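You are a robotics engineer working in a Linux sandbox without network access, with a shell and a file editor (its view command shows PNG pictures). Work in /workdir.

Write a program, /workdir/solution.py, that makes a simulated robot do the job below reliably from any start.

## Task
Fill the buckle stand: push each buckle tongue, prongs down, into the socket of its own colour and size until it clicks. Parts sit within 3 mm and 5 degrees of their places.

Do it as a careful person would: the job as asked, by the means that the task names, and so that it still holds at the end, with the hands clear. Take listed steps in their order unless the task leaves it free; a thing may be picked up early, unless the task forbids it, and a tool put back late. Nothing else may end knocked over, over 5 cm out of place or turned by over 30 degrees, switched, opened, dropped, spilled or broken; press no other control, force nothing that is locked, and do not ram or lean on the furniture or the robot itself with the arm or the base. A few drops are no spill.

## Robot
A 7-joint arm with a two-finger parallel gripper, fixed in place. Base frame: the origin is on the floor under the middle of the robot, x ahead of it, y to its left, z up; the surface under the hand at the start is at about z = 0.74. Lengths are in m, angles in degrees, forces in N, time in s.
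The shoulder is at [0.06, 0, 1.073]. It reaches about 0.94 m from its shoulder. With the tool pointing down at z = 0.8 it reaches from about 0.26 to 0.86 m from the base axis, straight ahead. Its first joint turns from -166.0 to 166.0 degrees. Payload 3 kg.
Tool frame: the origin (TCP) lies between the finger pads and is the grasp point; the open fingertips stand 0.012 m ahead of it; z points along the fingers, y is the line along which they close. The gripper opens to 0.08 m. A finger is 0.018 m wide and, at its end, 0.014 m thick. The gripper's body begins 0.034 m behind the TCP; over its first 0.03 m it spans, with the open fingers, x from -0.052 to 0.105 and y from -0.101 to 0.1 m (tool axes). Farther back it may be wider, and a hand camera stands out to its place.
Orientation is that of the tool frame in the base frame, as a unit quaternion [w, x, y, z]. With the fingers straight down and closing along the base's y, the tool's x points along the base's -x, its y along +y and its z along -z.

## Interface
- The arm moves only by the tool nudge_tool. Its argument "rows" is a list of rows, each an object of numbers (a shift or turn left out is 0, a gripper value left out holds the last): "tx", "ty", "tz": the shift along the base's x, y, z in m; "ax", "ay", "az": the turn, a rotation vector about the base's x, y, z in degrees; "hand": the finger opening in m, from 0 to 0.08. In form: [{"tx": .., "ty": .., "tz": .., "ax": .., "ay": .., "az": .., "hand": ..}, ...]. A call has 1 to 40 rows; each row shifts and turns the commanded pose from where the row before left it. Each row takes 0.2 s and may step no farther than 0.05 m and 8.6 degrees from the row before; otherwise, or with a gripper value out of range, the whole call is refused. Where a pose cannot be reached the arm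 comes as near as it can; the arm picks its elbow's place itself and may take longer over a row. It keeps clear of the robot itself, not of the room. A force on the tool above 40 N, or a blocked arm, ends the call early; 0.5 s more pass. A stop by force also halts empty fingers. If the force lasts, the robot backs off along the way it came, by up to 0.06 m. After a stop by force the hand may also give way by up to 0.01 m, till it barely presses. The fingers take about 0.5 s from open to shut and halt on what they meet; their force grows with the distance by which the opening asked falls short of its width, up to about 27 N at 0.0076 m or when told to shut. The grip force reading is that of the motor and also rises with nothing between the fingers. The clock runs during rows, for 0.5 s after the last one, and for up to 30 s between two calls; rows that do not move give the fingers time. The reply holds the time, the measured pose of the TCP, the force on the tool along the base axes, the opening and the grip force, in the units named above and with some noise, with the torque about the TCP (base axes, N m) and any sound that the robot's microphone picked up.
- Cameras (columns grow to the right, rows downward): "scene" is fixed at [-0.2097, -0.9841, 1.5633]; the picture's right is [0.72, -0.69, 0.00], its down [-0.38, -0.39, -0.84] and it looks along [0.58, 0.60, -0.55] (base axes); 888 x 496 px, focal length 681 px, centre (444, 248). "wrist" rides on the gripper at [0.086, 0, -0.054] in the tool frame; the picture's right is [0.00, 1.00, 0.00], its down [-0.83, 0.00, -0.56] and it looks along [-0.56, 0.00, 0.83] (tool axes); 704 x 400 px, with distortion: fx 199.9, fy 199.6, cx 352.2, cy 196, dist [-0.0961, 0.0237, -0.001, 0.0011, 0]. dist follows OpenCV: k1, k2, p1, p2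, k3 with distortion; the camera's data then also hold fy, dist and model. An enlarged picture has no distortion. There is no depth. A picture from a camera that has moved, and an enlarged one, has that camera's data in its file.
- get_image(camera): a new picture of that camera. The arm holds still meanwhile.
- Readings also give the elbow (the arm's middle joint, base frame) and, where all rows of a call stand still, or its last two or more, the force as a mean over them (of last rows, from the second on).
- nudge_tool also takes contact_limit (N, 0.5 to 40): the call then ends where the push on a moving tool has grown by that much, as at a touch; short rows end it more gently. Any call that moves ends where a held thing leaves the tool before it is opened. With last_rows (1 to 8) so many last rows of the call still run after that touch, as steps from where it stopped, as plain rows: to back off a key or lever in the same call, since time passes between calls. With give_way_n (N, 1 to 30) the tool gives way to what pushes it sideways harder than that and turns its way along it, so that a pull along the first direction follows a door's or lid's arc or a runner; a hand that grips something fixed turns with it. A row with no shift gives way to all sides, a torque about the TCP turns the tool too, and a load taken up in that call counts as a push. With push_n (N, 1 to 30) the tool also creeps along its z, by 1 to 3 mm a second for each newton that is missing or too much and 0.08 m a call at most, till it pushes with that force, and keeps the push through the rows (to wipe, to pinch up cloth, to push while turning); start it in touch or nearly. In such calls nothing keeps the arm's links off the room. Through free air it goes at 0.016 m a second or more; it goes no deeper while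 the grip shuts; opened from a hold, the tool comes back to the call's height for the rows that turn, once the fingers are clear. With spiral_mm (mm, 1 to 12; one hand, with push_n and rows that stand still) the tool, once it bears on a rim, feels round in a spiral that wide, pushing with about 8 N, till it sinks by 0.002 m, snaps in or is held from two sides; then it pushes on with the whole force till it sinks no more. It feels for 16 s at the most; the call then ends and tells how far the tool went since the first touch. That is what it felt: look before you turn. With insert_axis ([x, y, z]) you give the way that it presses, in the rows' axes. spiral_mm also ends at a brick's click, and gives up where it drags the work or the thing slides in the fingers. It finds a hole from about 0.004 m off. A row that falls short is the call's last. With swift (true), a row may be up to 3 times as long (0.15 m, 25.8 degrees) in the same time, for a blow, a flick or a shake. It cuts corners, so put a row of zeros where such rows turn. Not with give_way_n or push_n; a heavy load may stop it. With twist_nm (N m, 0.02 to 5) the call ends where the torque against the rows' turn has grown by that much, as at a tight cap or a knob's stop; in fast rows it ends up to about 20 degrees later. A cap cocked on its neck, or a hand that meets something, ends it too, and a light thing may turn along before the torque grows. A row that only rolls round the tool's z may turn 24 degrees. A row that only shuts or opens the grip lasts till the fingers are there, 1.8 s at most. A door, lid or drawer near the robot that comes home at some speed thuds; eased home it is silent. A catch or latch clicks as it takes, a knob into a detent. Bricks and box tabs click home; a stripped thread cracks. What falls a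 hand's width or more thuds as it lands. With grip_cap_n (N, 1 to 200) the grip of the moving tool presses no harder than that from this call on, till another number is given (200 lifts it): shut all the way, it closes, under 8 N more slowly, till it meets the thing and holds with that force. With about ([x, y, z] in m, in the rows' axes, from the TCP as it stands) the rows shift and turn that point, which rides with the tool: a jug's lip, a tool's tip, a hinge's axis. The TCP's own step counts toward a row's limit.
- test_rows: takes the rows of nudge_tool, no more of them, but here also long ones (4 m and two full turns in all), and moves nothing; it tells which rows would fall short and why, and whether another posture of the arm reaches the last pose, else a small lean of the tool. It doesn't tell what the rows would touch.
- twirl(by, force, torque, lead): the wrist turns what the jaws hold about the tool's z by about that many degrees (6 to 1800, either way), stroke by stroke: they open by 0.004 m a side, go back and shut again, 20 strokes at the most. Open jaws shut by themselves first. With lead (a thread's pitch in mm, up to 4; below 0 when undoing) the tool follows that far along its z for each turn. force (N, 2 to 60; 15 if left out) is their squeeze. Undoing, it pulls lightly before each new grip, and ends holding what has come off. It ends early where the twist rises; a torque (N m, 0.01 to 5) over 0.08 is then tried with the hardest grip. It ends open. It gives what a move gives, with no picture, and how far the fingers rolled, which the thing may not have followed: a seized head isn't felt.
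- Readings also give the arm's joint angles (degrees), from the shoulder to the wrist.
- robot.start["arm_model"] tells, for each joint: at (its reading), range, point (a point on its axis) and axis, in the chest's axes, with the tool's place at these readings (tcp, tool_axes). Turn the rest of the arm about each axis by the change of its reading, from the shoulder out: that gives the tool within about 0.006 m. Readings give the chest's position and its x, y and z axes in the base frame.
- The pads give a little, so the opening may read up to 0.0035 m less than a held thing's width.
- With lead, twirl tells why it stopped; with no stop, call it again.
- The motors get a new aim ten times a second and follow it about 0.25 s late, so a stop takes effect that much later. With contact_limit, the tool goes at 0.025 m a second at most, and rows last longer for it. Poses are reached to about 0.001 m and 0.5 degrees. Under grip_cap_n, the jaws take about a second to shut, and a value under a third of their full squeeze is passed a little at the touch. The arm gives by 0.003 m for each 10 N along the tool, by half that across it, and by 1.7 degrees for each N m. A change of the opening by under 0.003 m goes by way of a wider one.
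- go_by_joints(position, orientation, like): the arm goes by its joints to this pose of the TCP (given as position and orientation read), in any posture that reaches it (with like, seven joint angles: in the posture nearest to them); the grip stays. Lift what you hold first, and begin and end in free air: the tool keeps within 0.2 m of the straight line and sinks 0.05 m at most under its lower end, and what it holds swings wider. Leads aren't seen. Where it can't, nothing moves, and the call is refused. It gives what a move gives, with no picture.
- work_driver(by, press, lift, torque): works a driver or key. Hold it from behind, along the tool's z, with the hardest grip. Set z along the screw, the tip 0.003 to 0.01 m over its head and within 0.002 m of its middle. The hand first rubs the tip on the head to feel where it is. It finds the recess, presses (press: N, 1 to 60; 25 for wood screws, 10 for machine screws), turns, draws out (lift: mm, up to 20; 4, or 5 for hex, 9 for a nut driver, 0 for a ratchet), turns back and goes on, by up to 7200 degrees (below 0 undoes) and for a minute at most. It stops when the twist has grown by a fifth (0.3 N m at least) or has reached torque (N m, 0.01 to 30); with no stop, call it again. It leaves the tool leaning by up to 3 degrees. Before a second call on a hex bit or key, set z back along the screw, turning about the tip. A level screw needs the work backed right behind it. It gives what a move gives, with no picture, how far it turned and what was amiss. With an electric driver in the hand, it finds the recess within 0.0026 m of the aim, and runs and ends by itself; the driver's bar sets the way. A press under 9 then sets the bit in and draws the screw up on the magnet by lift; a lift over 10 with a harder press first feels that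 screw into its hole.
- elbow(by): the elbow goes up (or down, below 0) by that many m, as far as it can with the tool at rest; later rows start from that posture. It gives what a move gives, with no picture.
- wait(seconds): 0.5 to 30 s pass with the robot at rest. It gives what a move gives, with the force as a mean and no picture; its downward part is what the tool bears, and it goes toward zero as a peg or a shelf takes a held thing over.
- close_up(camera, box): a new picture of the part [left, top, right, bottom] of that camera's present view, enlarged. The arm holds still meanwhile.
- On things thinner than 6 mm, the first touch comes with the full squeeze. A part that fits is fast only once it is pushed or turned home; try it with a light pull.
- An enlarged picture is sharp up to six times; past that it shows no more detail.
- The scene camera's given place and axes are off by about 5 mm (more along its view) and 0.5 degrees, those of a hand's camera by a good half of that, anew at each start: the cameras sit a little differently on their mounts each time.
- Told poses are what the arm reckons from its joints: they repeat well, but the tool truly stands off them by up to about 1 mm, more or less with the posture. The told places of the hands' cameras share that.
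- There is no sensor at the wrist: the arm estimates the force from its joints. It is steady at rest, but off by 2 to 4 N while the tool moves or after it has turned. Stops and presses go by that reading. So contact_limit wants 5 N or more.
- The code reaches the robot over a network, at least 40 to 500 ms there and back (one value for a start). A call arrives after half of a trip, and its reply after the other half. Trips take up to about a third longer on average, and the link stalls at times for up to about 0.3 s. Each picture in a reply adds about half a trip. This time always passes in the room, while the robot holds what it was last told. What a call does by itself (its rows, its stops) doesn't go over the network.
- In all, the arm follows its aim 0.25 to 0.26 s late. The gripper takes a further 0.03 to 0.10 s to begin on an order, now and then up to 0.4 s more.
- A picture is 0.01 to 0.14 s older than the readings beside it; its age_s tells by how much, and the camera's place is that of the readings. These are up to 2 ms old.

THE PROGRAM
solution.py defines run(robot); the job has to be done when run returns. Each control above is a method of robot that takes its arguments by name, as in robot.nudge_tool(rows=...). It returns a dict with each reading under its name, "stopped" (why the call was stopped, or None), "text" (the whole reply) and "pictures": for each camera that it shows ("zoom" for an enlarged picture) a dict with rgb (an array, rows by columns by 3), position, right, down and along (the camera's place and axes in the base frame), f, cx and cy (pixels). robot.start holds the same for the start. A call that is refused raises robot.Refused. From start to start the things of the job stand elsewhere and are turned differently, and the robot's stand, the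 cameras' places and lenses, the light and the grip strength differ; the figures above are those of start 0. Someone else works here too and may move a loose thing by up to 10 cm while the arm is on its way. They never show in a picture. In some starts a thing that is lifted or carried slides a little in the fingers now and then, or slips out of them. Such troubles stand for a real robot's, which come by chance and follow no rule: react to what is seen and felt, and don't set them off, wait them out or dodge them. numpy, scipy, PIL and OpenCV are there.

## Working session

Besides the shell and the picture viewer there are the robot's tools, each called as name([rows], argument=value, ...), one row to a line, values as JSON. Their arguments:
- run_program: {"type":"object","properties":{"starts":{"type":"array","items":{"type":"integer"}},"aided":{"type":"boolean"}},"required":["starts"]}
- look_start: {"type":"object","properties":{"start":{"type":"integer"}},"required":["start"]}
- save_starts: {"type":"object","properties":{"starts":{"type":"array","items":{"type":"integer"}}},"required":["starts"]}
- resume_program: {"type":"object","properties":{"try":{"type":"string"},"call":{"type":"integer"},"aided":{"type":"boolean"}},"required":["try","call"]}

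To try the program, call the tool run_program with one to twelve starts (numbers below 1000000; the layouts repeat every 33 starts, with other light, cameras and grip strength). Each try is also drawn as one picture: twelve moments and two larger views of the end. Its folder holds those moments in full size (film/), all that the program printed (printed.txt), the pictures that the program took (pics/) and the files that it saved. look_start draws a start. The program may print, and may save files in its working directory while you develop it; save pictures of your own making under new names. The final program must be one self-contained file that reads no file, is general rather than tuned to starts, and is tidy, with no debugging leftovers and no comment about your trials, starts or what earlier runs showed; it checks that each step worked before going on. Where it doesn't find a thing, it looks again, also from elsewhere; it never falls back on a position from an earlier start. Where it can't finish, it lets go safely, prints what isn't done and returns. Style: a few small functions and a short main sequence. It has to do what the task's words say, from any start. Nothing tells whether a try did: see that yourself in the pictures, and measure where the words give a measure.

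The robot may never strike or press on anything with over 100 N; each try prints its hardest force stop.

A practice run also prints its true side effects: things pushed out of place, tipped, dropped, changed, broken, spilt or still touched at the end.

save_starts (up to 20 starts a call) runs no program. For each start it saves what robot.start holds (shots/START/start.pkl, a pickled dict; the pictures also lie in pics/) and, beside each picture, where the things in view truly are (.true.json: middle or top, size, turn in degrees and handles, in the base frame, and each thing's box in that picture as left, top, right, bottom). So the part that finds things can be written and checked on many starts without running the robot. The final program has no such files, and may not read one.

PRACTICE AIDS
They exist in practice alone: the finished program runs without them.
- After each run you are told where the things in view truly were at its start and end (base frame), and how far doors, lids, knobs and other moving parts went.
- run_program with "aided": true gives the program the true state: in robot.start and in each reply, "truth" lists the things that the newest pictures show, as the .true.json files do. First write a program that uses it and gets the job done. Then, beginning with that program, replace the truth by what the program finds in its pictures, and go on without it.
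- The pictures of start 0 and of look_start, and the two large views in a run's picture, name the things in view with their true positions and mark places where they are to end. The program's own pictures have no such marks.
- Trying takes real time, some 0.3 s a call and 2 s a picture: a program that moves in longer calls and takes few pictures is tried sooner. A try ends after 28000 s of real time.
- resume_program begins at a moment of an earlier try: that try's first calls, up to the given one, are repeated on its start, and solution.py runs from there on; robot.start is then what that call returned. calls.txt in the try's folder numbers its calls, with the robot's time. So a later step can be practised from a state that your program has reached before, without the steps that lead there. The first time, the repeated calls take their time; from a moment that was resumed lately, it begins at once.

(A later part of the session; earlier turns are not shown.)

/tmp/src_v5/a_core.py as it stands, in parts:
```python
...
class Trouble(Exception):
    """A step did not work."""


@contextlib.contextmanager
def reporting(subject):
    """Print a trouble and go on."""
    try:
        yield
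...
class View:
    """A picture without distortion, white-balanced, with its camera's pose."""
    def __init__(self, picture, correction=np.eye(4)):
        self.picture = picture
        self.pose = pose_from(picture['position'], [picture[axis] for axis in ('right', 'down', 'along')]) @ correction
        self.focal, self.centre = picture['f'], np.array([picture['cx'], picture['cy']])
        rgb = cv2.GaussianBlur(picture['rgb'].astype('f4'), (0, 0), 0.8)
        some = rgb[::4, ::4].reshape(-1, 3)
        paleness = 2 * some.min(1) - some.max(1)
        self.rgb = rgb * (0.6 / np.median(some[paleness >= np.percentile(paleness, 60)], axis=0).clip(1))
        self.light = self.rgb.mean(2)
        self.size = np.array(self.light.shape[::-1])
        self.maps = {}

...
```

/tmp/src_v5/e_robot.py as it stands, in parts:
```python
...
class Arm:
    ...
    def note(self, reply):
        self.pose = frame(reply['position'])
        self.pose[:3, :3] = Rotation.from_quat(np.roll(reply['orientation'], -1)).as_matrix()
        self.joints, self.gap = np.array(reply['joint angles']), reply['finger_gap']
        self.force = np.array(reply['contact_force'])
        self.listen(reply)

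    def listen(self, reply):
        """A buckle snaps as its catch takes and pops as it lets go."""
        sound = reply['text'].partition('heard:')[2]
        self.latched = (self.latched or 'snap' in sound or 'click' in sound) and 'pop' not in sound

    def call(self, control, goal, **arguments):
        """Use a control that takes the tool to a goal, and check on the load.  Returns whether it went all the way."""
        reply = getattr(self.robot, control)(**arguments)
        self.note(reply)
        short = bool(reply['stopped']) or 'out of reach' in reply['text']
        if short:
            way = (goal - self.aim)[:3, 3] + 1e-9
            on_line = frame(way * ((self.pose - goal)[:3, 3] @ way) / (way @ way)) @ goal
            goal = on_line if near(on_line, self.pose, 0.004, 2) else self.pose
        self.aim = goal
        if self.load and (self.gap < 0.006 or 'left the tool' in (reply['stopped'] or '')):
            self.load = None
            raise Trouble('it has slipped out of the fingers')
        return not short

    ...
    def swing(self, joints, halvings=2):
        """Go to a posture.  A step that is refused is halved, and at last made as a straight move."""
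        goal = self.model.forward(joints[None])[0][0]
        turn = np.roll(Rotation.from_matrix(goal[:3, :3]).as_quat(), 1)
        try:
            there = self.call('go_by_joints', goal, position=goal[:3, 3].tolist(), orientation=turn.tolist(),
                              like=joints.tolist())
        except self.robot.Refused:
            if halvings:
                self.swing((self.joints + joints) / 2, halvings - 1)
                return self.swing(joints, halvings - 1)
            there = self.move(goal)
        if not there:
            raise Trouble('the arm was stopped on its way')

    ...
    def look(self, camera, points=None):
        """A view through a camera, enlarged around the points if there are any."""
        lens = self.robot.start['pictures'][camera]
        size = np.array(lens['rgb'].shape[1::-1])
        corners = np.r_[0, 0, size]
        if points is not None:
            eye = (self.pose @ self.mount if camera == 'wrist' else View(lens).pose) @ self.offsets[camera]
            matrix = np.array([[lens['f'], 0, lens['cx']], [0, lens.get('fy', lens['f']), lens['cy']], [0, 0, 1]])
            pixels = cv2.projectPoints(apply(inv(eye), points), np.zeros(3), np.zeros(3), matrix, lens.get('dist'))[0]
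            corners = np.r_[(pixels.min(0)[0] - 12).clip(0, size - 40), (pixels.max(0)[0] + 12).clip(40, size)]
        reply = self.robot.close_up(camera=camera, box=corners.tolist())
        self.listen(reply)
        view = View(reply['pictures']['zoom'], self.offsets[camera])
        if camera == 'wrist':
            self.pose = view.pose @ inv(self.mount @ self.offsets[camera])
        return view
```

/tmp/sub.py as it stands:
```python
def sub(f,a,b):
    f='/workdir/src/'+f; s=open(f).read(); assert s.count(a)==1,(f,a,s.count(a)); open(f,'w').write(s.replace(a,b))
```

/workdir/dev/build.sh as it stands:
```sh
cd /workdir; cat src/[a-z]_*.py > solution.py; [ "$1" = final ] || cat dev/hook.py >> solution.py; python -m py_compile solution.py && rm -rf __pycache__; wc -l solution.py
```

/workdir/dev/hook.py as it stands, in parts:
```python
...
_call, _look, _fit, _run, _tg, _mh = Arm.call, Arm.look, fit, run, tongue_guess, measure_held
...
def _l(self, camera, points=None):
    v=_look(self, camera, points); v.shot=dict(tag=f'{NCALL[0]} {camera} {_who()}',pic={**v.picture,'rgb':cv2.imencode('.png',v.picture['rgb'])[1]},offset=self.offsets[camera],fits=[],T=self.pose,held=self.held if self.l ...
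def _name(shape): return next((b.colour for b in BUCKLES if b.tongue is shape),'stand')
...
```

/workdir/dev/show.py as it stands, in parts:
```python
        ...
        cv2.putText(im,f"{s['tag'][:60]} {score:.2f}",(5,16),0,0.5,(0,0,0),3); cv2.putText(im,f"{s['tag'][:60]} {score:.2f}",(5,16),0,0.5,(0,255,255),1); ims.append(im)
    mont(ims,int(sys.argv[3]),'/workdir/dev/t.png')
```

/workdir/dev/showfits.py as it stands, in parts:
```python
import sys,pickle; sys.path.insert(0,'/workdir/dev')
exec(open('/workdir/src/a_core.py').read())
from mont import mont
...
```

```bash
cd /workdir && cat > /tmp/e2.py <<'EOF'
exec(open('/tmp/sub.py').read())
sub('a_core.py', "        self.picture = picture\n", "")
sub('a_core.py', '''    """A step did not work."""

''', '''    """A step did not work."""


class Refusal(Trouble):
    """The robot refused a call."""

''')
sub('e_robot.py', """        self.force = np.array(reply['contact_force'])
        self.listen(reply)

    def listen(self, reply):
        \"\"\"A buckle snaps as its catch takes and pops as it lets go.\"\"\"
        sound = reply['text'].partition('heard:')[2]
        self.latched = (self.latched or 'snap' in sound or 'click' in sound) and 'pop' not in sound
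""", """        self.force = np.array(reply['contact_force'])

    def ask(self, control, **arguments):
        \"\"\"Use a control, and listen: a buckle snaps as its catch takes and pops as it lets go.\"\"\"
        try:
            reply = getattr(self.robot, control)(**arguments)
        except self.robot.Refused as reason:
            raise Refusal(f'{control} was refused: {reason}') from None
        sound = reply['text'].partition('heard:')[2]
        self.latched = (self.latched or 'snap' in sound or 'click' in sound) and 'pop' not in sound
        return reply
""")
sub('e_robot.py', """        reply = getattr(self.robot, control)(**arguments)
        self.note(reply)
""", """        reply = self.ask(control, **arguments)
        self.note(reply)
""")
sub('e_robot.py', "        except self.robot.Refused:\n            if halvings", "        except Refusal:\n            if halvings")
sub('e_robot.py', """        reply = self.robot.close_up(camera=camera, box=corners.tolist())
        self.listen(reply)
        view = View(reply['pictures']['zoom'], self.offsets[camera])
""", """        view = View(self.ask('close_up', camera=camera, box=corners.tolist())['pictures']['zoom'], self.offsets[camera])
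""")
s=open('dev/hook.py').read()
s=s.replace("v=_look(self, camera, points); v.shot","v=_look(self, camera, points); v.picture=self.robot.last['pictures']['zoom']; v.shot")
open('dev/hook.py','w').write(s)
EOF
python /tmp/e2.py && awk 'length>120{print FILENAME": "FNR}' src/*.py; bash dev/build.sh final; sed -n '/^class Arm/,/^# ----/p' solution.py
```

```text
1067 solution.py
class Arm:
    """The robot's controls, cameras and latest readings.  load is the buckle in the hand, held its pose there."""

    def __init__(self, robot):
        self.robot, self.model, self.load, self.held = robot, Kinematics(robot.start), None, None
        self.latched = False
        self.note(robot.start)
        self.aim, self.offsets = self.pose, {'wrist': np.eye(4), 'scene': np.eye(4)}
        self.mount = inv(self.pose) @ View(robot.start['pictures']['wrist']).pose

    def note(self, reply):
        self.pose = frame(reply['position'])
        self.pose[:3, :3] = Rotation.from_quat(np.roll(reply['orientation'], -1)).as_matrix()
        self.joints, self.gap = np.array(reply['joint angles']), reply['finger_gap']
        self.force = np.array(reply['contact_force'])

    def ask(self, control, **arguments):
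        """Use a control, and listen: a buckle snaps as its catch takes and pops as it lets go."""
        try:
            reply = getattr(self.robot, control)(**arguments)
        except self.robot.Refused as reason:
            raise Refusal(f'{control} was refused: {reason}') from None
        sound = reply['text'].partition('heard:')[2]
        self.latched = (self.latched or 'snap' in sound or 'click' in sound) and 'pop' not in sound
        return reply

    def call(self, control, goal, **arguments):
        """Use a control that takes the tool to a goal, and check on the load.  Returns whether it went all the way."""
        reply = self.ask(control, **arguments)
        self.note(reply)
        short = bool(reply['stopped']) or 'out of reach' in reply['text']
        if short:
            way = (goal - self.aim)[:3, 3] + 1e-9
            on_line = frame(way * ((self.pose - goal)[:3, 3] @ way) / (way @ way)) @ goal
            goal = on_line if near(on_line, self.pose, 0.004, 2) else self.pose
        self.aim = goal
        if self.load and (self.gap < 0.006 or 'left the tool' in (reply['stopped'] or '')):
            self.load = None
            raise Trouble('it has slipped out of the fingers')
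        return not short

    def move(self, goal, step=0.03, **limits):
        """Go straight to a tool pose.  Returns whether nothing stopped the move."""
        shift, turn = (goal - self.aim)[:3, 3], turn_between(self.aim, goal)
        count = int(np.clip(np.ceil(max(norm(shift) / step, norm(turn) / 6)), 1, 40))
        row = dict(zip(('tx', 'ty', 'tz', 'ax', 'ay', 'az'), (np.r_[shift, turn] / count).tolist()))
        return self.call('nudge_tool', goal, rows=[row] * count, **limits)

    def grip(self, opening):
        self.load = None
        self.call('nudge_tool', self.aim, rows=[{'hand': min(float(opening), 0.08)}])

    def swing(self, joints, halvings=2):
        """Go to a posture.  A step that is refused is halved, and at last made as a straight move."""
        goal = self.model.forward(joints[None])[0][0]
        turn = np.roll(Rotation.from_matrix(goal[:3, :3]).as_quat(), 1)
        try:
            there = self.call('go_by_joints', goal, position=goal[:3, 3].tolist(), orientation=turn.tolist(),
                              like=joints.tolist())
        except Refusal:
            if halvings:
                self.swing((self.joints + joints) / 2, halvings - 1)
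                return self.swing(joints, halvings - 1)
            there = self.move(goal)
        if not there:
            raise Trouble('the arm was stopped on its way')

    def travel(self, room, postures):
        """Go by a clear way to one of the postures."""
        hand = hand_spheres(self.gap)
        if self.load:
            hand = np.vstack([hand, [*apply(self.held, self.load.middle), 0.035]])
        for joints in route(self.model, room, self.joints, postures, hand, self.load):
            self.swing(joints)

    def look(self, camera, points=None):
        """A view through a camera, enlarged around the points if there are any."""
        lens = self.robot.start['pictures'][camera]
        size = np.array(lens['rgb'].shape[1::-1])
        corners = np.r_[0, 0, size]
        if points is not None:
            eye = (self.pose @ self.mount if camera == 'wrist' else View(lens).pose) @ self.offsets[camera]
            matrix = np.array([[lens['f'], 0, lens['cx']], [0, lens.get('fy', lens['f']), lens['cy']], [0, 0, 1]])
            pixels = cv2.projectPoints(apply(inv(eye), points), np.zeros(3), np.zeros(3), matrix, lens.get('dist'))[0]
            corners = np.r_[(pixels.min(0)[0] - 12).clip(0, size - 40), (pixels.max(0)[0] + 12).clip(40, size)]
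        view = View(self.ask('close_up', camera=camera, box=corners.tolist())['pictures']['zoom'], self.offsets[camera])
        if camera == 'wrist':
            self.pose = view.pose @ inv(self.mount @ self.offsets[camera])
        return view


# ---------------------------------------------------------------- looking round
```

run_program(starts=[300,301,302,303,304,305,306,307,308,309,310,311])

```text
start 300: the program ran to its end; ended at 279 s after 219 calls; force stops 0; side effects: none; picture: runs/035_start300/film.png
truly, at the start (base frame, m): buckle stand middle [0.692, -0.086, 0.781], turned 101.0 degrees; orange buckle tongue middle [0.478, -0.401, 0.746], turned -63.0 degrees; green buckle tongue middle [0.557, 0.016, 0.746], turned -81.0 degrees; red buckle tongue middle [0.687, -0.5, 0.747], turned -149.0 degrees; blue buckle tongue middle [0.702, 0.141, 0.747], turned -76.0 degrees; black buckle tongue middle [0.559, -0.23, 0.748], turned -76.0 degrees
truly, at the end (base frame, m): buckle stand middle [0.692, -0.086, 0.781], turned 101.0 degrees; orange buckle tongue middle [0.716, -0.216, 0.805], turned 101.0 degrees; green buckle tongue middle [0.707, -0.165, 0.807], turned 101.0 degrees; red buckle tongue middle [0.696, -0.107, 0.81], turned 101.0 degrees; blue buckle tongue middle [0.684, -0.043, 0.812], turned 101.0 degrees; black buckle tongue middle [0.67, 0.029, 0.817], turned 101.0 degrees; leaflet middle [0.879, -0.18, 0.873], turned -90.0 degrees
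All five tongues are home.

start 301: the program ran to its end; ended at 319 s after 218 calls; force stops 0; side effects: none; picture: runs/035_start301/film.png
truly, at the start (base frame, m): buckle stand middle [0.566, -0.121, 0.781], turned -99.0 degrees; orange buckle tongue middle [0.384, -0.437, 0.746], turned -61.0 degrees; green buckle tongue middle [0.427, 0.169, 0.746], turned -95.0 degrees; red buckle tongue middle [0.571, -0.416, 0.747], turned -88.0 degrees; blue buckle tongue middle [0.606, 0.205, 0.747], turned -113.0 degrees; black buckle tongue middle [0.438, -0.061, 0.748], turned -81.0 degrees
truly, at the end (base frame, m): buckle stand middle [0.566, -0.121, 0.781], turned -99.0 degrees; orange buckle tongue middle [0.587, 0.01, 0.805], turned 81.0 degrees; green buckle tongue middle [0.578, -0.042, 0.807], turned 81.0 degrees; red buckle tongue middle [0.569, -0.099, 0.81], turned 80.0 degrees; blue buckle tongue middle [0.559, -0.164, 0.812], turned 81.0 degrees; black buckle tongue middle [0.547, -0.237, 0.817], turned 81.0 degrees; leaflet middle [0.753, -0.125, 0.873], turned -88.0 degrees
All five tongues are home.

start 302: the program ran to its end; ended at 284 s after 202 calls; force stops 0; side effects: none; picture: runs/035_start302/film.png
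truly, at the start (base frame, m): buckle stand middle [0.579, 0.446, 0.781], turned -47.0 degrees; orange buckle tongue middle [0.774, 0.225, 0.746], turned 11.0 degrees; green buckle tongue middle [0.378, 0.555, 0.746], turned -89.0 degrees; red buckle tongue middle [0.662, 0.215, 0.747], turned -53.0 degrees; blue buckle tongue middle [0.504, 0.739, 0.747], turned -65.0 degrees; black buckle tongue middle [0.531, 0.299, 0.748], turned -73.0 degrees; leaflet middle [0.771, 0.499, 0.873], turned -45.0 degrees
truly, at the end (base frame, m): buckle stand middle [0.579, 0.446, 0.781], turned -47.0 degrees; orange buckle tongue middle [0.489, 0.544, 0.805], turned 133.0 degrees; green buckle tongue middle [0.525, 0.505, 0.807], turned 133.0 degrees; red buckle tongue middle [0.564, 0.462, 0.81], turned 133.0 degrees; blue buckle tongue middle [0.608, 0.414, 0.812], turned 133.0 degrees; black buckle tongue middle [0.658, 0.36, 0.817], turned 133.0 degrees; leaflet middle [0.771, 0.499, 0.873], turned -45.0 degrees
All five tongues are home.

start 303: the program ran to its end; ended at 303 s after 211 calls; force stops 0; side effects: none; picture: runs/035_start303/film.png
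truly, at the start (base frame, m): buckle stand middle [0.698, 0.26, 0.781], turned -38.0 degrees; orange buckle tongue middle [0.798, 0.069, 0.746], turned -22.0 degrees; green buckle tongue middle [0.393, 0.332, 0.746], turned -37.0 degrees; red buckle tongue middle [0.946, 0.048, 0.747], turned -51.0 degrees; blue buckle tongue middle [0.518, 0.445, 0.747], turned -27.0 degrees; black buckle tongue middle [0.64, 0.073, 0.748], turned -64.0 degrees
truly, at the end (base frame, m): buckle stand middle [0.698, 0.26, 0.781], turned -38.0 degrees; orange buckle tongue middle [0.593, 0.342, 0.805], turned 142.0 degrees; green buckle tongue middle [0.634, 0.309, 0.807], turned 142.0 degrees; red buckle tongue middle [0.68, 0.273, 0.81], turned 141.0 degrees; blue buckle tongue middle [0.731, 0.233, 0.812], turned 142.0 degrees; black buckle tongue middle [0.79, 0.187, 0.817], turned 142.0 degrees; leaflet middle [0.833, 0.382, 0.873], turned -46.0 degrees
All five tongues are home.

start 304: the program ran to its end; ended at 297 s after 235 calls; force stops 0; side effects: none; picture: runs/035_start304/film.png
truly, at the start (base frame, m): buckle stand middle [0.439, 0.518, 0.781], turned -32.0 degrees; orange buckle tongue middle [0.593, 0.299, 0.746], turned -38.0 degrees; green buckle tongue middle [0.184, 0.543, 0.746], turned -49.0 degrees; red buckle tongue middle [0.728, 0.433, 0.747], turned -54.0 degrees; blue buckle tongue middle [0.16, 0.76, 0.747], turned -11.0 degrees; black buckle tongue middle [0.308, 0.42, 0.748], turned -71.0 degrees
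truly, at the end (base frame, m): buckle stand middle [0.439, 0.518, 0.781], turned -32.0 degrees; orange buckle tongue middle [0.327, 0.589, 0.805], turned 148.0 degrees; green buckle tongue middle [0.371, 0.561, 0.807], turned 148.0 degrees; red buckle tongue middle [0.421, 0.53, 0.81], turned 148.0 degrees; blue buckle tongue middle [0.476, 0.495, 0.812], turned 148.0 degrees; black buckle tongue middle [0.538, 0.455, 0.817], turned 148.0 degrees; leaflet middle [0.572, 0.671, 0.873], turned -45.0 degrees
All five tongues are home.

start 305: the program ran to its end; ended at 351 s after 216 calls; force stops 0; side effects: none; picture: runs/035_start305/film.png
truly, at the start (base frame, m): buckle stand middle [0.538, 0.34, 0.781], turned -40.0 degrees; orange buckle tongue middle [0.649, -0.032, 0.746], turned -32.0 degrees; green buckle tongue middle [0.34, 0.473, 0.746], turned -76.0 degrees; red buckle tongue middle [0.772, 0.081, 0.747], turned -99.0 degrees; blue buckle tongue middle [0.378, 0.595, 0.747], turned -60.0 degrees; black buckle tongue middle [0.55, 0.141, 0.748], turned -55.0 degrees
truly, at the end (base frame, m): buckle stand middle [0.538, 0.34, 0.781], turned -40.0 degrees; orange buckle tongue middle [0.436, 0.425, 0.805], turned 140.0 degrees; green buckle tongue middle [0.476, 0.391, 0.807], turned 141.0 degrees; red buckle tongue middle [0.521, 0.354, 0.81], turned 140.0 degrees; blue buckle tongue middle [0.571, 0.312, 0.812], turned 140.0 degrees; black buckle tongue middle [0.627, 0.264, 0.817], turned 140.0 degrees; leaflet middle [0.739, 0.401, 0.873], turned -43.0 degrees
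All five tongues are home.

start 306: the program ran to its end; ended at 337 s after 232 calls; force stops 0; side effects: none; picture: runs/035_start306/film.png
truly, at the start (base frame, m): buckle stand middle [0.59, 0.222, 0.781], turned -38.0 degrees; orange buckle tongue middle [0.658, -0.113, 0.746], turned -28.0 degrees; green buckle tongue middle [0.253, 0.308, 0.746], turned -42.0 degrees; red buckle tongue middle [0.787, 0.012, 0.747], turned -42.0 degrees; blue buckle tongue middle [0.468, 0.503, 0.747], turned -9.0 degrees; black buckle tongue middle [0.535, 0.104, 0.748], turned -71.0 degrees
truly, at the end (base frame, m): buckle stand middle [0.59, 0.222, 0.781], turned -38.0 degrees; orange buckle tongue middle [0.485, 0.304, 0.805], turned 142.0 degrees; green buckle tongue middle [0.526, 0.272, 0.807], turned 141.0 degrees; red buckle tongue middle [0.572, 0.235, 0.81], turned 141.0 degrees; blue buckle tongue middle [0.623, 0.195, 0.812], turned 141.0 degrees; black buckle tongue middle [0.681, 0.149, 0.817], turned 141.0 degrees; leaflet middle [0.767, 0.309, 0.873], turned -42.0 degrees
All five tongues are home.

start 307: the program ran to its end; ended at 259 s after 190 calls; force stops 0; side effects: none; picture: runs/035_start307/film.png
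truly, at the start (base frame, m): buckle stand middle [0.698, 0.266, 0.781], turned -36.0 degrees; orange buckle tongue middle [0.71, 0.025, 0.746], turned 7.0 degrees; green buckle tongue middle [0.426, 0.295, 0.746], turned -26.0 degrees; red buckle tongue middle [0.851, 0.107, 0.747], turned -47.0 degrees; blue buckle tongue middle [0.527, 0.55, 0.747], turned -35.0 degrees; black buckle tongue middle [0.569, 0.149, 0.748], turned -61.0 degrees
truly, at the end (base frame, m): buckle stand middle [0.698, 0.266, 0.781], turned -36.0 degrees; orange buckle tongue middle [0.59, 0.343, 0.805], turned 144.0 degrees; green buckle tongue middle [0.633, 0.313, 0.807], turned 144.0 degrees; red buckle tongue middle [0.68, 0.278, 0.81], turned 143.0 degrees; blue buckle tongue middle [0.733, 0.24, 0.812], turned 144.0 degrees; black buckle tongue middle [0.793, 0.197, 0.817], turned 144.0 degrees; leaflet middle [0.819, 0.423, 0.873], turned -45.0 degrees
All five tongues are home.

start 308: the program ran to its end; ended at 397 s after 241 calls; force stops 0; side effects: none; picture: runs/035_start308/film.png
truly, at the start (base frame, m): buckle stand middle [0.451, 0.502, 0.781], turned -55.0 degrees; orange buckle tongue middle [0.693, 0.177, 0.746], turned -55.0 degrees; green buckle tongue middle [0.266, 0.461, 0.746], turned -24.0 degrees; red buckle tongue middle [0.8, 0.353, 0.747], turned -100.0 degrees; blue buckle tongue middle [0.31, 0.673, 0.747], turned -45.0 degrees; black buckle tongue middle [0.409, 0.334, 0.748], turned -63.0 degrees
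truly, at the end (base frame, m): buckle stand middle [0.451, 0.502, 0.781], turned -55.0 degrees; orange buckle tongue middle [0.375, 0.611, 0.805], turned 125.0 degrees; green buckle tongue middle [0.405, 0.568, 0.807], turned 125.0 degrees; red buckle tongue middle [0.438, 0.52, 0.81], turned 125.0 degrees; blue buckle tongue middle [0.475, 0.466, 0.812], turned 125.0 degrees; black buckle tongue middle [0.517, 0.406, 0.817], turned 125.0 degrees; leaflet middle [0.598, 0.623, 0.873], turned -44.0 degrees
All five tongues are home.

start 309: the program ran to its end; ended at 338 s after 241 calls; force stops 0; side effects: none; picture: runs/035_start309/film.png
truly, at the start (base frame, m): buckle stand middle [0.559, 0.374, 0.781], turned 136.0 degrees; orange buckle tongue middle [0.71, 0.171, 0.746], turned -22.0 degrees; green buckle tongue middle [0.326, 0.611, 0.746], turned -97.0 degrees; red buckle tongue middle [0.818, 0.205, 0.747], turned -49.0 degrees; blue buckle tongue middle [0.431, 0.704, 0.747], turned -44.0 degrees; black buckle tongue middle [0.446, 0.26, 0.748], turned -35.0 degrees
truly, at the end (base frame, m): buckle stand middle [0.559, 0.374, 0.781], turned 136.0 degrees; orange buckle tongue middle [0.654, 0.282, 0.805], turned 136.0 degrees; green buckle tongue middle [0.616, 0.318, 0.807], turned 136.0 degrees; red buckle tongue middle [0.574, 0.359, 0.81], turned 136.0 degrees; blue buckle tongue middle [0.528, 0.404, 0.812], turned 136.0 degrees; black buckle tongue middle [0.475, 0.456, 0.817], turned 136.0 degrees; leaflet middle [0.649, 0.529, 0.873], turned -42.0 degrees
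All five tongues are home.

start 310: the program ran to its end; ended at 279 s after 201 calls; force stops 0; side effects: none; picture: runs/035_start310/film.png
truly, at the start (base frame, m): buckle stand middle [0.719, 0.207, 0.781], turned 138.0 degrees; orange buckle tongue middle [0.798, -0.062, 0.746], turned -29.0 degrees; green buckle tongue middle [0.395, 0.324, 0.746], turned -64.0 degrees; red buckle tongue middle [0.864, -0.023, 0.747], turned -43.0 degrees; blue buckle tongue middle [0.461, 0.534, 0.747], turned -47.0 degrees; black buckle tongue middle [0.502, 0.259, 0.748], turned -30.0 degrees
truly, at the end (base frame, m): buckle stand middle [0.719, 0.207, 0.781], turned 138.0 degrees; orange buckle tongue middle [0.818, 0.117, 0.805], turned 138.0 degrees; green buckle tongue middle [0.779, 0.153, 0.807], turned 138.0 degrees; red buckle tongue middle [0.735, 0.192, 0.81], turned 138.0 degrees; blue buckle tongue middle [0.687, 0.236, 0.812], turned 137.0 degrees; black buckle tongue middle [0.633, 0.285, 0.817], turned 138.0 degrees; leaflet middle [0.823, 0.343, 0.873], turned -45.0 degrees
All five tongues are home.

start 311: the program ran to its end; ended at 317 s after 209 calls; force stops 0; side effects: none; picture: runs/035_start311/film.png
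truly, at the start (base frame, m): buckle stand middle [0.623, -0.23, 0.781], turned -93.0 degrees; orange buckle tongue middle [0.448, -0.445, 0.746], turned -30.0 degrees; green buckle tongue middle [0.45, 0.12, 0.746], turned -99.0 degrees; red buckle tongue middle [0.711, -0.477, 0.747], turned -120.0 degrees; blue buckle tongue middle [0.676, 0.171, 0.747], turned -102.0 degrees; black buckle tongue middle [0.482, -0.26, 0.748], turned -59.0 degrees
truly, at the end (base frame, m): buckle stand middle [0.623, -0.23, 0.781], turned -93.0 degrees; orange buckle tongue middle [0.63, -0.097, 0.805], turned 87.0 degrees; green buckle tongue middle [0.627, -0.149, 0.807], turned 87.0 degrees; red buckle tongue middle [0.624, -0.208, 0.81], turned 87.0 degrees; blue buckle tongue middle [0.621, -0.273, 0.812], turned 88.0 degrees; black buckle tongue middle [0.618, -0.347, 0.817], turned 87.0 degrees; leaflet middle [0.808, -0.205, 0.873], turned -88.0 degrees
All five tongues are home.
```

```bash
cd /workdir && cp solution.py /tmp/solution_v6.py && rm -rf /tmp/src_v6 && cp -r src /tmp/src_v6 && cat > dev/ends.py <<'EOF'
import sys,glob,cv2,numpy as np
ims=[]
for d in sorted(glob.glob(f'/workdir/runs/{sys.argv[1]}_start*')):
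    f=sorted(glob.glob(d+'/film/*'))
    im=cv2.imread(d+'/film.png'); h,w=im.shape[:2]
    c=im[int(h*.70):int(h*.90),int(w*.58):int(w*.92)].copy(); c=cv2.resize(c,(520,240),interpolation=cv2.INTER_CUBIC)
    cv2.putText(c,d.split('start')[1],(5,20),0,.7,(255,255,255),2); ims.append(c)
while len(ims)%3: ims.append(ims[0]*0)
cv2.imwrite('/workdir/dev/t.png',np.vstack([np.hstack(ims[i:i+3]) for i in range(0,len(ims),3)]))
EOF
python dev/ends.py 035; ls runs/035_start300/film | tail -3; ls runs/035_start300
```

```text
09_194s.png
10_241s.png
11_279s.png
calls.txt
film
film.png
pics
printed.txt
solution.py
```

View /workdir/dev/t.png

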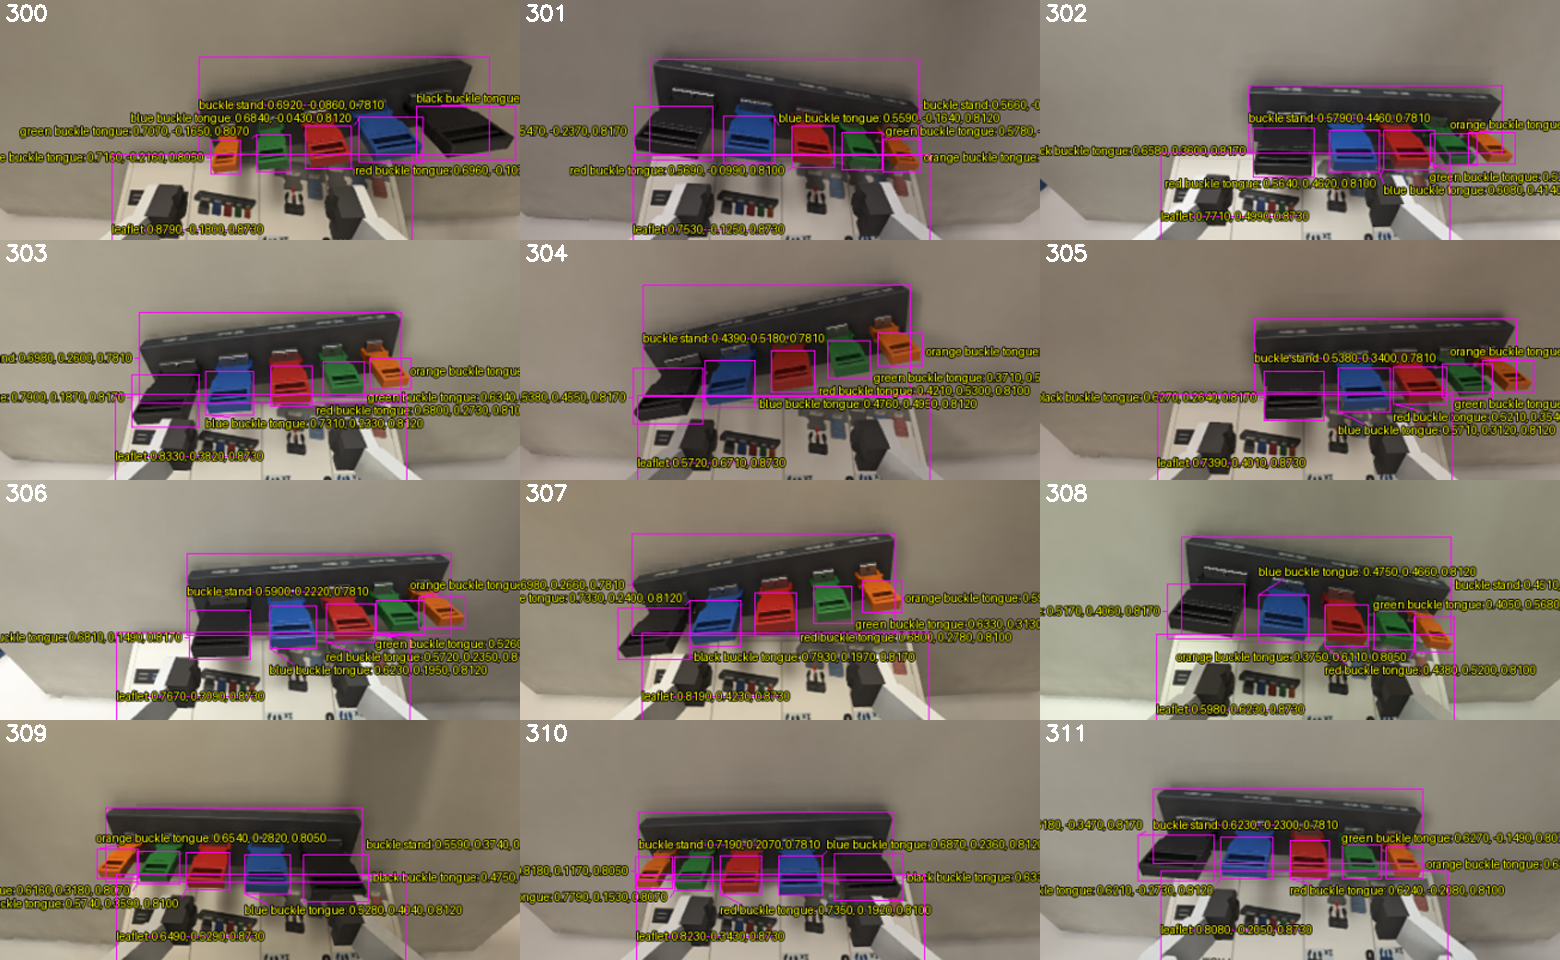

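```bash
cd /workdir && bash dev/build.sh && cat dev/sum.sh
```

```text
1142 solution.py
for d in /workdir/runs/$1_*; do echo "== $(basename $d)"; grep -E "MOVED|INJECT|tongue:|down:|STAND|REFUSED|Stopped|Not done|All five|Traceback|Error|heard: [^s]|heard: snap[^']|left|stopped"  $d/log.txt | grep -v "let_go.*move.*the force on the tool changed" | cut -c1-${2:-200}; done
```

run_program(starts=[312,313,314,315,316,317,318,319,320,321,322,323])

```text
start 312: the program ran to its end; ended at 289 s after 218 calls; force stops 0; side effects: none; picture: runs/036_start312/film.png
truly, at the start (base frame, m): buckle stand middle [0.626, 0.197, 0.781], turned -51.0 degrees; orange buckle tongue middle [0.719, -0.032, 0.746], turned -47.0 degrees; green buckle tongue middle [0.259, 0.434, 0.746], turned -93.0 degrees; red buckle tongue middle [0.604, 0.032, 0.747], turned -97.0 degrees; blue buckle tongue middle [0.381, 0.518, 0.747], turned -37.0 degrees; black buckle tongue middle [0.417, 0.249, 0.748], turned -57.0 degrees
truly, at the end (base frame, m): buckle stand middle [0.626, 0.197, 0.781], turned -51.0 degrees; orange buckle tongue middle [0.542, 0.3, 0.805], turned 129.0 degrees; green buckle tongue middle [0.575, 0.259, 0.807], turned 129.0 degrees; red buckle tongue middle [0.612, 0.214, 0.81], turned 129.0 degrees; blue buckle tongue middle [0.653, 0.163, 0.812], turned 129.0 degrees; black buckle tongue middle [0.699, 0.106, 0.817], turned 129.0 degrees; leaflet middle [0.724, 0.353, 0.873], turned -44.0 degrees
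All five tongues are home.

start 313: the program ran to its end; ended at 301 s after 213 calls; force stops 0; side effects: none; picture: runs/036_start313/film.png
truly, at the start (base frame, m): buckle stand middle [0.686, 0.224, 0.781], turned -49.0 degrees; orange buckle tongue middle [0.804, -0.078, 0.746], turned -43.0 degrees; green buckle tongue middle [0.438, 0.355, 0.746], turned -59.0 degrees; red buckle tongue middle [0.9, -0.039, 0.747], turned -56.0 degrees; blue buckle tongue middle [0.466, 0.272, 0.747], turned -60.0 degrees; black buckle tongue middle [0.58, 0.088, 0.748], turned -86.0 degrees
truly, at the end (base frame, m): buckle stand middle [0.686, 0.224, 0.781], turned -49.0 degrees; orange buckle tongue middle [0.598, 0.324, 0.805], turned 131.0 degrees; green buckle tongue middle [0.633, 0.284, 0.807], turned 132.0 degrees; red buckle tongue middle [0.671, 0.24, 0.81], turned 132.0 degrees; blue buckle tongue middle [0.714, 0.191, 0.812], turned 131.0 degrees; black buckle tongue middle [0.763, 0.136, 0.817], turned 131.0 degrees; leaflet middle [0.814, 0.337, 0.873], turned -45.0 degrees
All five tongues are home.

start 314: the program ran to its end; ended at 330 s after 265 calls; force stops 0; side effects: none; picture: runs/036_start314/film.png
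truly, at the start (base frame, m): buckle stand middle [0.77, -0.185, 0.781], turned -98.0 degrees; orange buckle tongue middle [0.657, -0.551, 0.746], turned -56.0 degrees; green buckle tongue middle [0.598, 0.072, 0.746], turned -88.0 degrees; red buckle tongue middle [0.75, -0.446, 0.747], turned -128.0 degrees; blue buckle tongue middle [0.832, 0.048, 0.747], turned -71.0 degrees; black buckle tongue middle [0.635, -0.164, 0.748], turned -62.0 degrees
truly, at the end (base frame, m): buckle stand middle [0.77, -0.185, 0.781], turned -98.0 degrees; orange buckle tongue middle [0.79, -0.054, 0.805], turned 82.0 degrees; green buckle tongue middle [0.782, -0.105, 0.807], turned 82.0 degrees; red buckle tongue middle [0.773, -0.163, 0.81], turned 82.0 degrees; blue buckle tongue middle [0.764, -0.228, 0.812], turned 82.0 degrees; black buckle tongue middle [0.753, -0.301, 0.817], turned 82.0 degrees; leaflet middle [0.96, -0.265, 0.873], turned -92.0 degrees
Laying the red tongue down: there is no clear way
All five tongues are home.

start 315: the program ran to its end; ended at 259 s after 209 calls; force stops 0; side effects: none; picture: runs/036_start315/film.png
truly, at the start (base frame, m): buckle stand middle [0.71, 0.247, 0.781], turned -43.0 degrees; orange buckle tongue middle [0.812, 0.044, 0.746], turned -25.0 degrees; green buckle tongue middle [0.477, 0.362, 0.746], turned -46.0 degrees; red buckle tongue middle [0.926, 0.131, 0.747], turned -66.0 degrees; blue buckle tongue middle [0.466, 0.554, 0.747], turned -36.0 degrees; black buckle tongue middle [0.547, 0.225, 0.748], turned -18.0 degrees
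truly, at the end (base frame, m): buckle stand middle [0.71, 0.247, 0.781], turned -43.0 degrees; orange buckle tongue middle [0.612, 0.337, 0.805], turned 138.0 degrees; green buckle tongue middle [0.65, 0.301, 0.807], turned 138.0 degrees; red buckle tongue middle [0.694, 0.262, 0.81], turned 137.0 degrees; blue buckle tongue middle [0.741, 0.218, 0.812], turned 138.0 degrees; black buckle tongue middle [0.796, 0.168, 0.817], turned 137.0 degrees; leaflet middle [0.803, 0.419, 0.873], turned -48.0 degrees
All five tongues are home.

start 316: the program ran to its end; ended at 307 s after 248 calls; force stops 0; side effects: none; picture: runs/036_start316/film.png
truly, at the start (base frame, m): buckle stand middle [0.343, 0.634, 0.781], turned -10.0 degrees; orange buckle tongue middle [0.596, 0.465, 0.746], turned 38.0 degrees; green buckle tongue middle [0.107, 0.568, 0.746], turned -50.0 degrees; red buckle tongue middle [0.589, 0.616, 0.747], turned -4.0 degrees; blue buckle tongue middle [0.03, 0.617, 0.747], turned -17.0 degrees; black buckle tongue middle [0.228, 0.46, 0.748], turned -36.0 degrees
truly, at the end (base frame, m): buckle stand middle [0.343, 0.634, 0.781], turned -10.0 degrees; orange buckle tongue middle [0.212, 0.657, 0.805], turned 170.0 degrees; green buckle tongue middle [0.264, 0.648, 0.807], turned 170.0 degrees; red buckle tongue middle [0.322, 0.638, 0.81], turned 170.0 degrees; blue buckle tongue middle [0.386, 0.627, 0.812], turned 170.0 degrees; black buckle tongue middle [0.459, 0.614, 0.817], turned 170.0 degrees; leaflet middle [0.28, 0.829, 0.873], turned 0.0 degrees
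All five tongues are home.

start 317: the program ran to its end; ended at 238 s after 188 calls; force stops 0; side effects: none; picture: runs/036_start317/film.png
truly, at the start (base frame, m): buckle stand middle [0.562, 0.562, 0.781], turned -43.0 degrees; orange buckle tongue middle [0.668, 0.272, 0.746], turned 8.0 degrees; green buckle tongue middle [0.275, 0.574, 0.746], turned -70.0 degrees; red buckle tongue middle [0.812, 0.331, 0.747], turned -56.0 degrees; blue buckle tongue middle [0.362, 0.716, 0.747], turned -16.0 degrees; black buckle tongue middle [0.481, 0.423, 0.748], turned -17.0 degrees
truly, at the end (base frame, m): buckle stand middle [0.562, 0.562, 0.781], turned -43.0 degrees; orange buckle tongue middle [0.466, 0.654, 0.805], turned 138.0 degrees; green buckle tongue middle [0.504, 0.618, 0.807], turned 137.0 degrees; red buckle tongue middle [0.546, 0.578, 0.81], turned 136.0 degrees; blue buckle tongue middle [0.594, 0.533, 0.812], turned 137.0 degrees; black buckle tongue middle [0.647, 0.482, 0.817], turned 136.0 degrees; leaflet middle [0.671, 0.69, 0.873], turned -43.0 degrees
All five tongues are home.

start 318: the program ran to its end; ended at 394 s after 227 calls; force stops 0; side effects: none; picture: runs/036_start318/film.png
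truly, at the start (base frame, m): buckle stand middle [0.669, -0.258, 0.781], turned -89.0 degrees; orange buckle tongue middle [0.523, -0.479, 0.746], turned -57.0 degrees; green buckle tongue middle [0.577, 0.067, 0.746], turned -118.0 degrees; red buckle tongue middle [0.739, -0.472, 0.747], turned -98.0 degrees; blue buckle tongue middle [0.586, -0.032, 0.747], turned -43.0 degrees; black buckle tongue middle [0.55, -0.187, 0.748], turned -86.0 degrees; leaflet middle [0.846, -0.192, 0.873], turned -85.0 degrees
truly, at the end (base frame, m): buckle stand middle [0.669, -0.258, 0.781], turned -89.0 degrees; orange buckle tongue middle [0.668, -0.125, 0.805], turned 92.0 degrees; green buckle tongue middle [0.668, -0.177, 0.807], turned 91.0 degrees; red buckle tongue middle [0.669, -0.236, 0.81], turned 91.0 degrees; blue buckle tongue middle [0.67, -0.301, 0.812], turned 91.0 degrees; black buckle tongue middle [0.671, -0.375, 0.817], turned 91.0 degrees; leaflet middle [0.846, -0.192, 0.873], turned -85.0 degrees
All five tongues are home.

start 319: the program ran to its end; ended at 291 s after 218 calls; force stops 0; side effects: none; picture: runs/036_start319/film.png
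truly, at the start (base frame, m): buckle stand middle [0.397, -0.592, 0.781], turned -131.0 degrees; orange buckle tongue middle [0.084, -0.745, 0.746], turned -104.0 degrees; green buckle tongue middle [0.473, -0.353, 0.746], turned -158.0 degrees; red buckle tongue middle [0.193, -0.708, 0.747], turned -166.0 degrees; blue buckle tongue middle [0.672, -0.478, 0.747], turned -94.0 degrees; black buckle tongue middle [0.219, -0.578, 0.748], turned -128.0 degrees
truly, at the end (base frame, m): buckle stand middle [0.397, -0.592, 0.781], turned -131.0 degrees; orange buckle tongue middle [0.485, -0.492, 0.805], turned 48.0 degrees; green buckle tongue middle [0.45, -0.531, 0.807], turned 49.0 degrees; red buckle tongue middle [0.412, -0.575, 0.81], turned 48.0 degrees; blue buckle tongue middle [0.369, -0.624, 0.812], turned 48.0 degrees; black buckle tongue middle [0.32, -0.679, 0.817], turned 48.0 degrees; leaflet middle [0.459, -0.787, 0.873], turned -135.0 degrees
All five tongues are home.

start 320: the program ran to its end; ended at 306 s after 215 calls; force stops 0; side effects: none; picture: runs/036_start320/film.png
truly, at the start (base frame, m): buckle stand middle [0.659, 0.217, 0.781], turned -51.0 degrees; orange buckle tongue middle [0.876, -0.039, 0.746], turned -32.0 degrees; green buckle tongue middle [0.463, 0.429, 0.746], turned -74.0 degrees; red buckle tongue middle [0.872, 0.044, 0.747], turned -60.0 degrees; blue buckle tongue middle [0.58, 0.467, 0.747], turned -35.0 degrees; black buckle tongue middle [0.664, 0.024, 0.748], turned -52.0 degrees
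truly, at the end (base frame, m): buckle stand middle [0.659, 0.217, 0.781], turned -51.0 degrees; orange buckle tongue middle [0.576, 0.321, 0.805], turned 129.0 degrees; green buckle tongue middle [0.609, 0.28, 0.807], turned 129.0 degrees; red buckle tongue middle [0.645, 0.234, 0.81], turned 129.0 degrees; blue buckle tongue middle [0.686, 0.184, 0.812], turned 129.0 degrees; black buckle tongue middle [0.732, 0.126, 0.817], turned 129.0 degrees; leaflet middle [0.861, 0.303, 0.873], turned -44.0 degrees
All five tongues are home.

start 321: the program ran to its end; ended at 322 s after 221 calls; force stops 0; side effects: none; picture: runs/036_start321/film.png
truly, at the start (base frame, m): buckle stand middle [0.56, 0.478, 0.781], turned -36.0 degrees; orange buckle tongue middle [0.818, 0.197, 0.746], turned -55.0 degrees; green buckle tongue middle [0.305, 0.559, 0.746], turned -79.0 degrees; red buckle tongue middle [0.695, 0.209, 0.747], turned -101.0 degrees; blue buckle tongue middle [0.397, 0.681, 0.747], turned -27.0 degrees; black buckle tongue middle [0.492, 0.33, 0.748], turned -17.0 degrees
truly, at the end (base frame, m): buckle stand middle [0.56, 0.478, 0.781], turned -36.0 degrees; orange buckle tongue middle [0.452, 0.556, 0.805], turned 144.0 degrees; green buckle tongue middle [0.494, 0.525, 0.807], turned 145.0 degrees; red buckle tongue middle [0.542, 0.491, 0.81], turned 144.0 degrees; blue buckle tongue middle [0.595, 0.453, 0.812], turned 144.0 degrees; black buckle tongue middle [0.655, 0.409, 0.817], turned 144.0 degrees; leaflet middle [0.744, 0.553, 0.873], turned -44.0 degrees
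All five tongues are home.

start 322: the program ran to its end; ended at 254 s after 216 calls; force stops 0; side effects: none; picture: runs/036_start322/film.png
truly, at the start (base frame, m): buckle stand middle [0.62, -0.154, 0.781], turned -88.0 degrees; orange buckle tongue middle [0.607, -0.374, 0.746], turned -79.0 degrees; green buckle tongue middle [0.551, 0.097, 0.746], turned -109.0 degrees; red buckle tongue middle [0.645, -0.467, 0.747], turned -144.0 degrees; blue buckle tongue middle [0.637, 0.158, 0.747], turned -96.0 degrees; black buckle tongue middle [0.498, -0.119, 0.748], turned -66.0 degrees; leaflet middle [0.797, -0.162, 0.873], turned -86.0 degrees
truly, at the end (base frame, m): buckle stand middle [0.62, -0.154, 0.781], turned -88.0 degrees; orange buckle tongue middle [0.616, -0.021, 0.805], turned 92.0 degrees; green buckle tongue middle [0.617, -0.073, 0.807], turned 92.0 degrees; red buckle tongue middle [0.619, -0.132, 0.81], turned 92.0 degrees; blue buckle tongue middle [0.621, -0.197, 0.812], turned 92.0 degrees; black buckle tongue middle [0.624, -0.271, 0.817], turned 92.0 degrees; leaflet middle [0.797, -0.162, 0.873], turned -86.0 degrees
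All five tongues are home.

start 323: the program ran to its end; ended at 318 s after 226 calls; force stops 0; side effects: none; picture: runs/036_start323/film.png
truly, at the start (base frame, m): buckle stand middle [0.624, -0.181, 0.781], turned 103.0 degrees; orange buckle tongue middle [0.495, -0.564, 0.746], turned -97.0 degrees; green buckle tongue middle [0.571, 0.1, 0.746], turned -73.0 degrees; red buckle tongue middle [0.641, -0.429, 0.747], turned -124.0 degrees; blue buckle tongue middle [0.662, 0.096, 0.747], turned -80.0 degrees; black buckle tongue middle [0.476, -0.193, 0.748], turned -112.0 degrees
truly, at the end (base frame, m): buckle stand middle [0.624, -0.181, 0.781], turned 103.0 degrees; orange buckle tongue middle [0.655, -0.31, 0.805], turned 103.0 degrees; green buckle tongue middle [0.643, -0.259, 0.807], turned 104.0 degrees; red buckle tongue middle [0.629, -0.202, 0.81], turned 103.0 degrees; blue buckle tongue middle [0.614, -0.139, 0.812], turned 103.0 degrees; black buckle tongue middle [0.597, -0.067, 0.817], turned 103.0 degrees; leaflet middle [0.829, -0.23, 0.873], turned -90.0 degrees
All five tongues are home.
```

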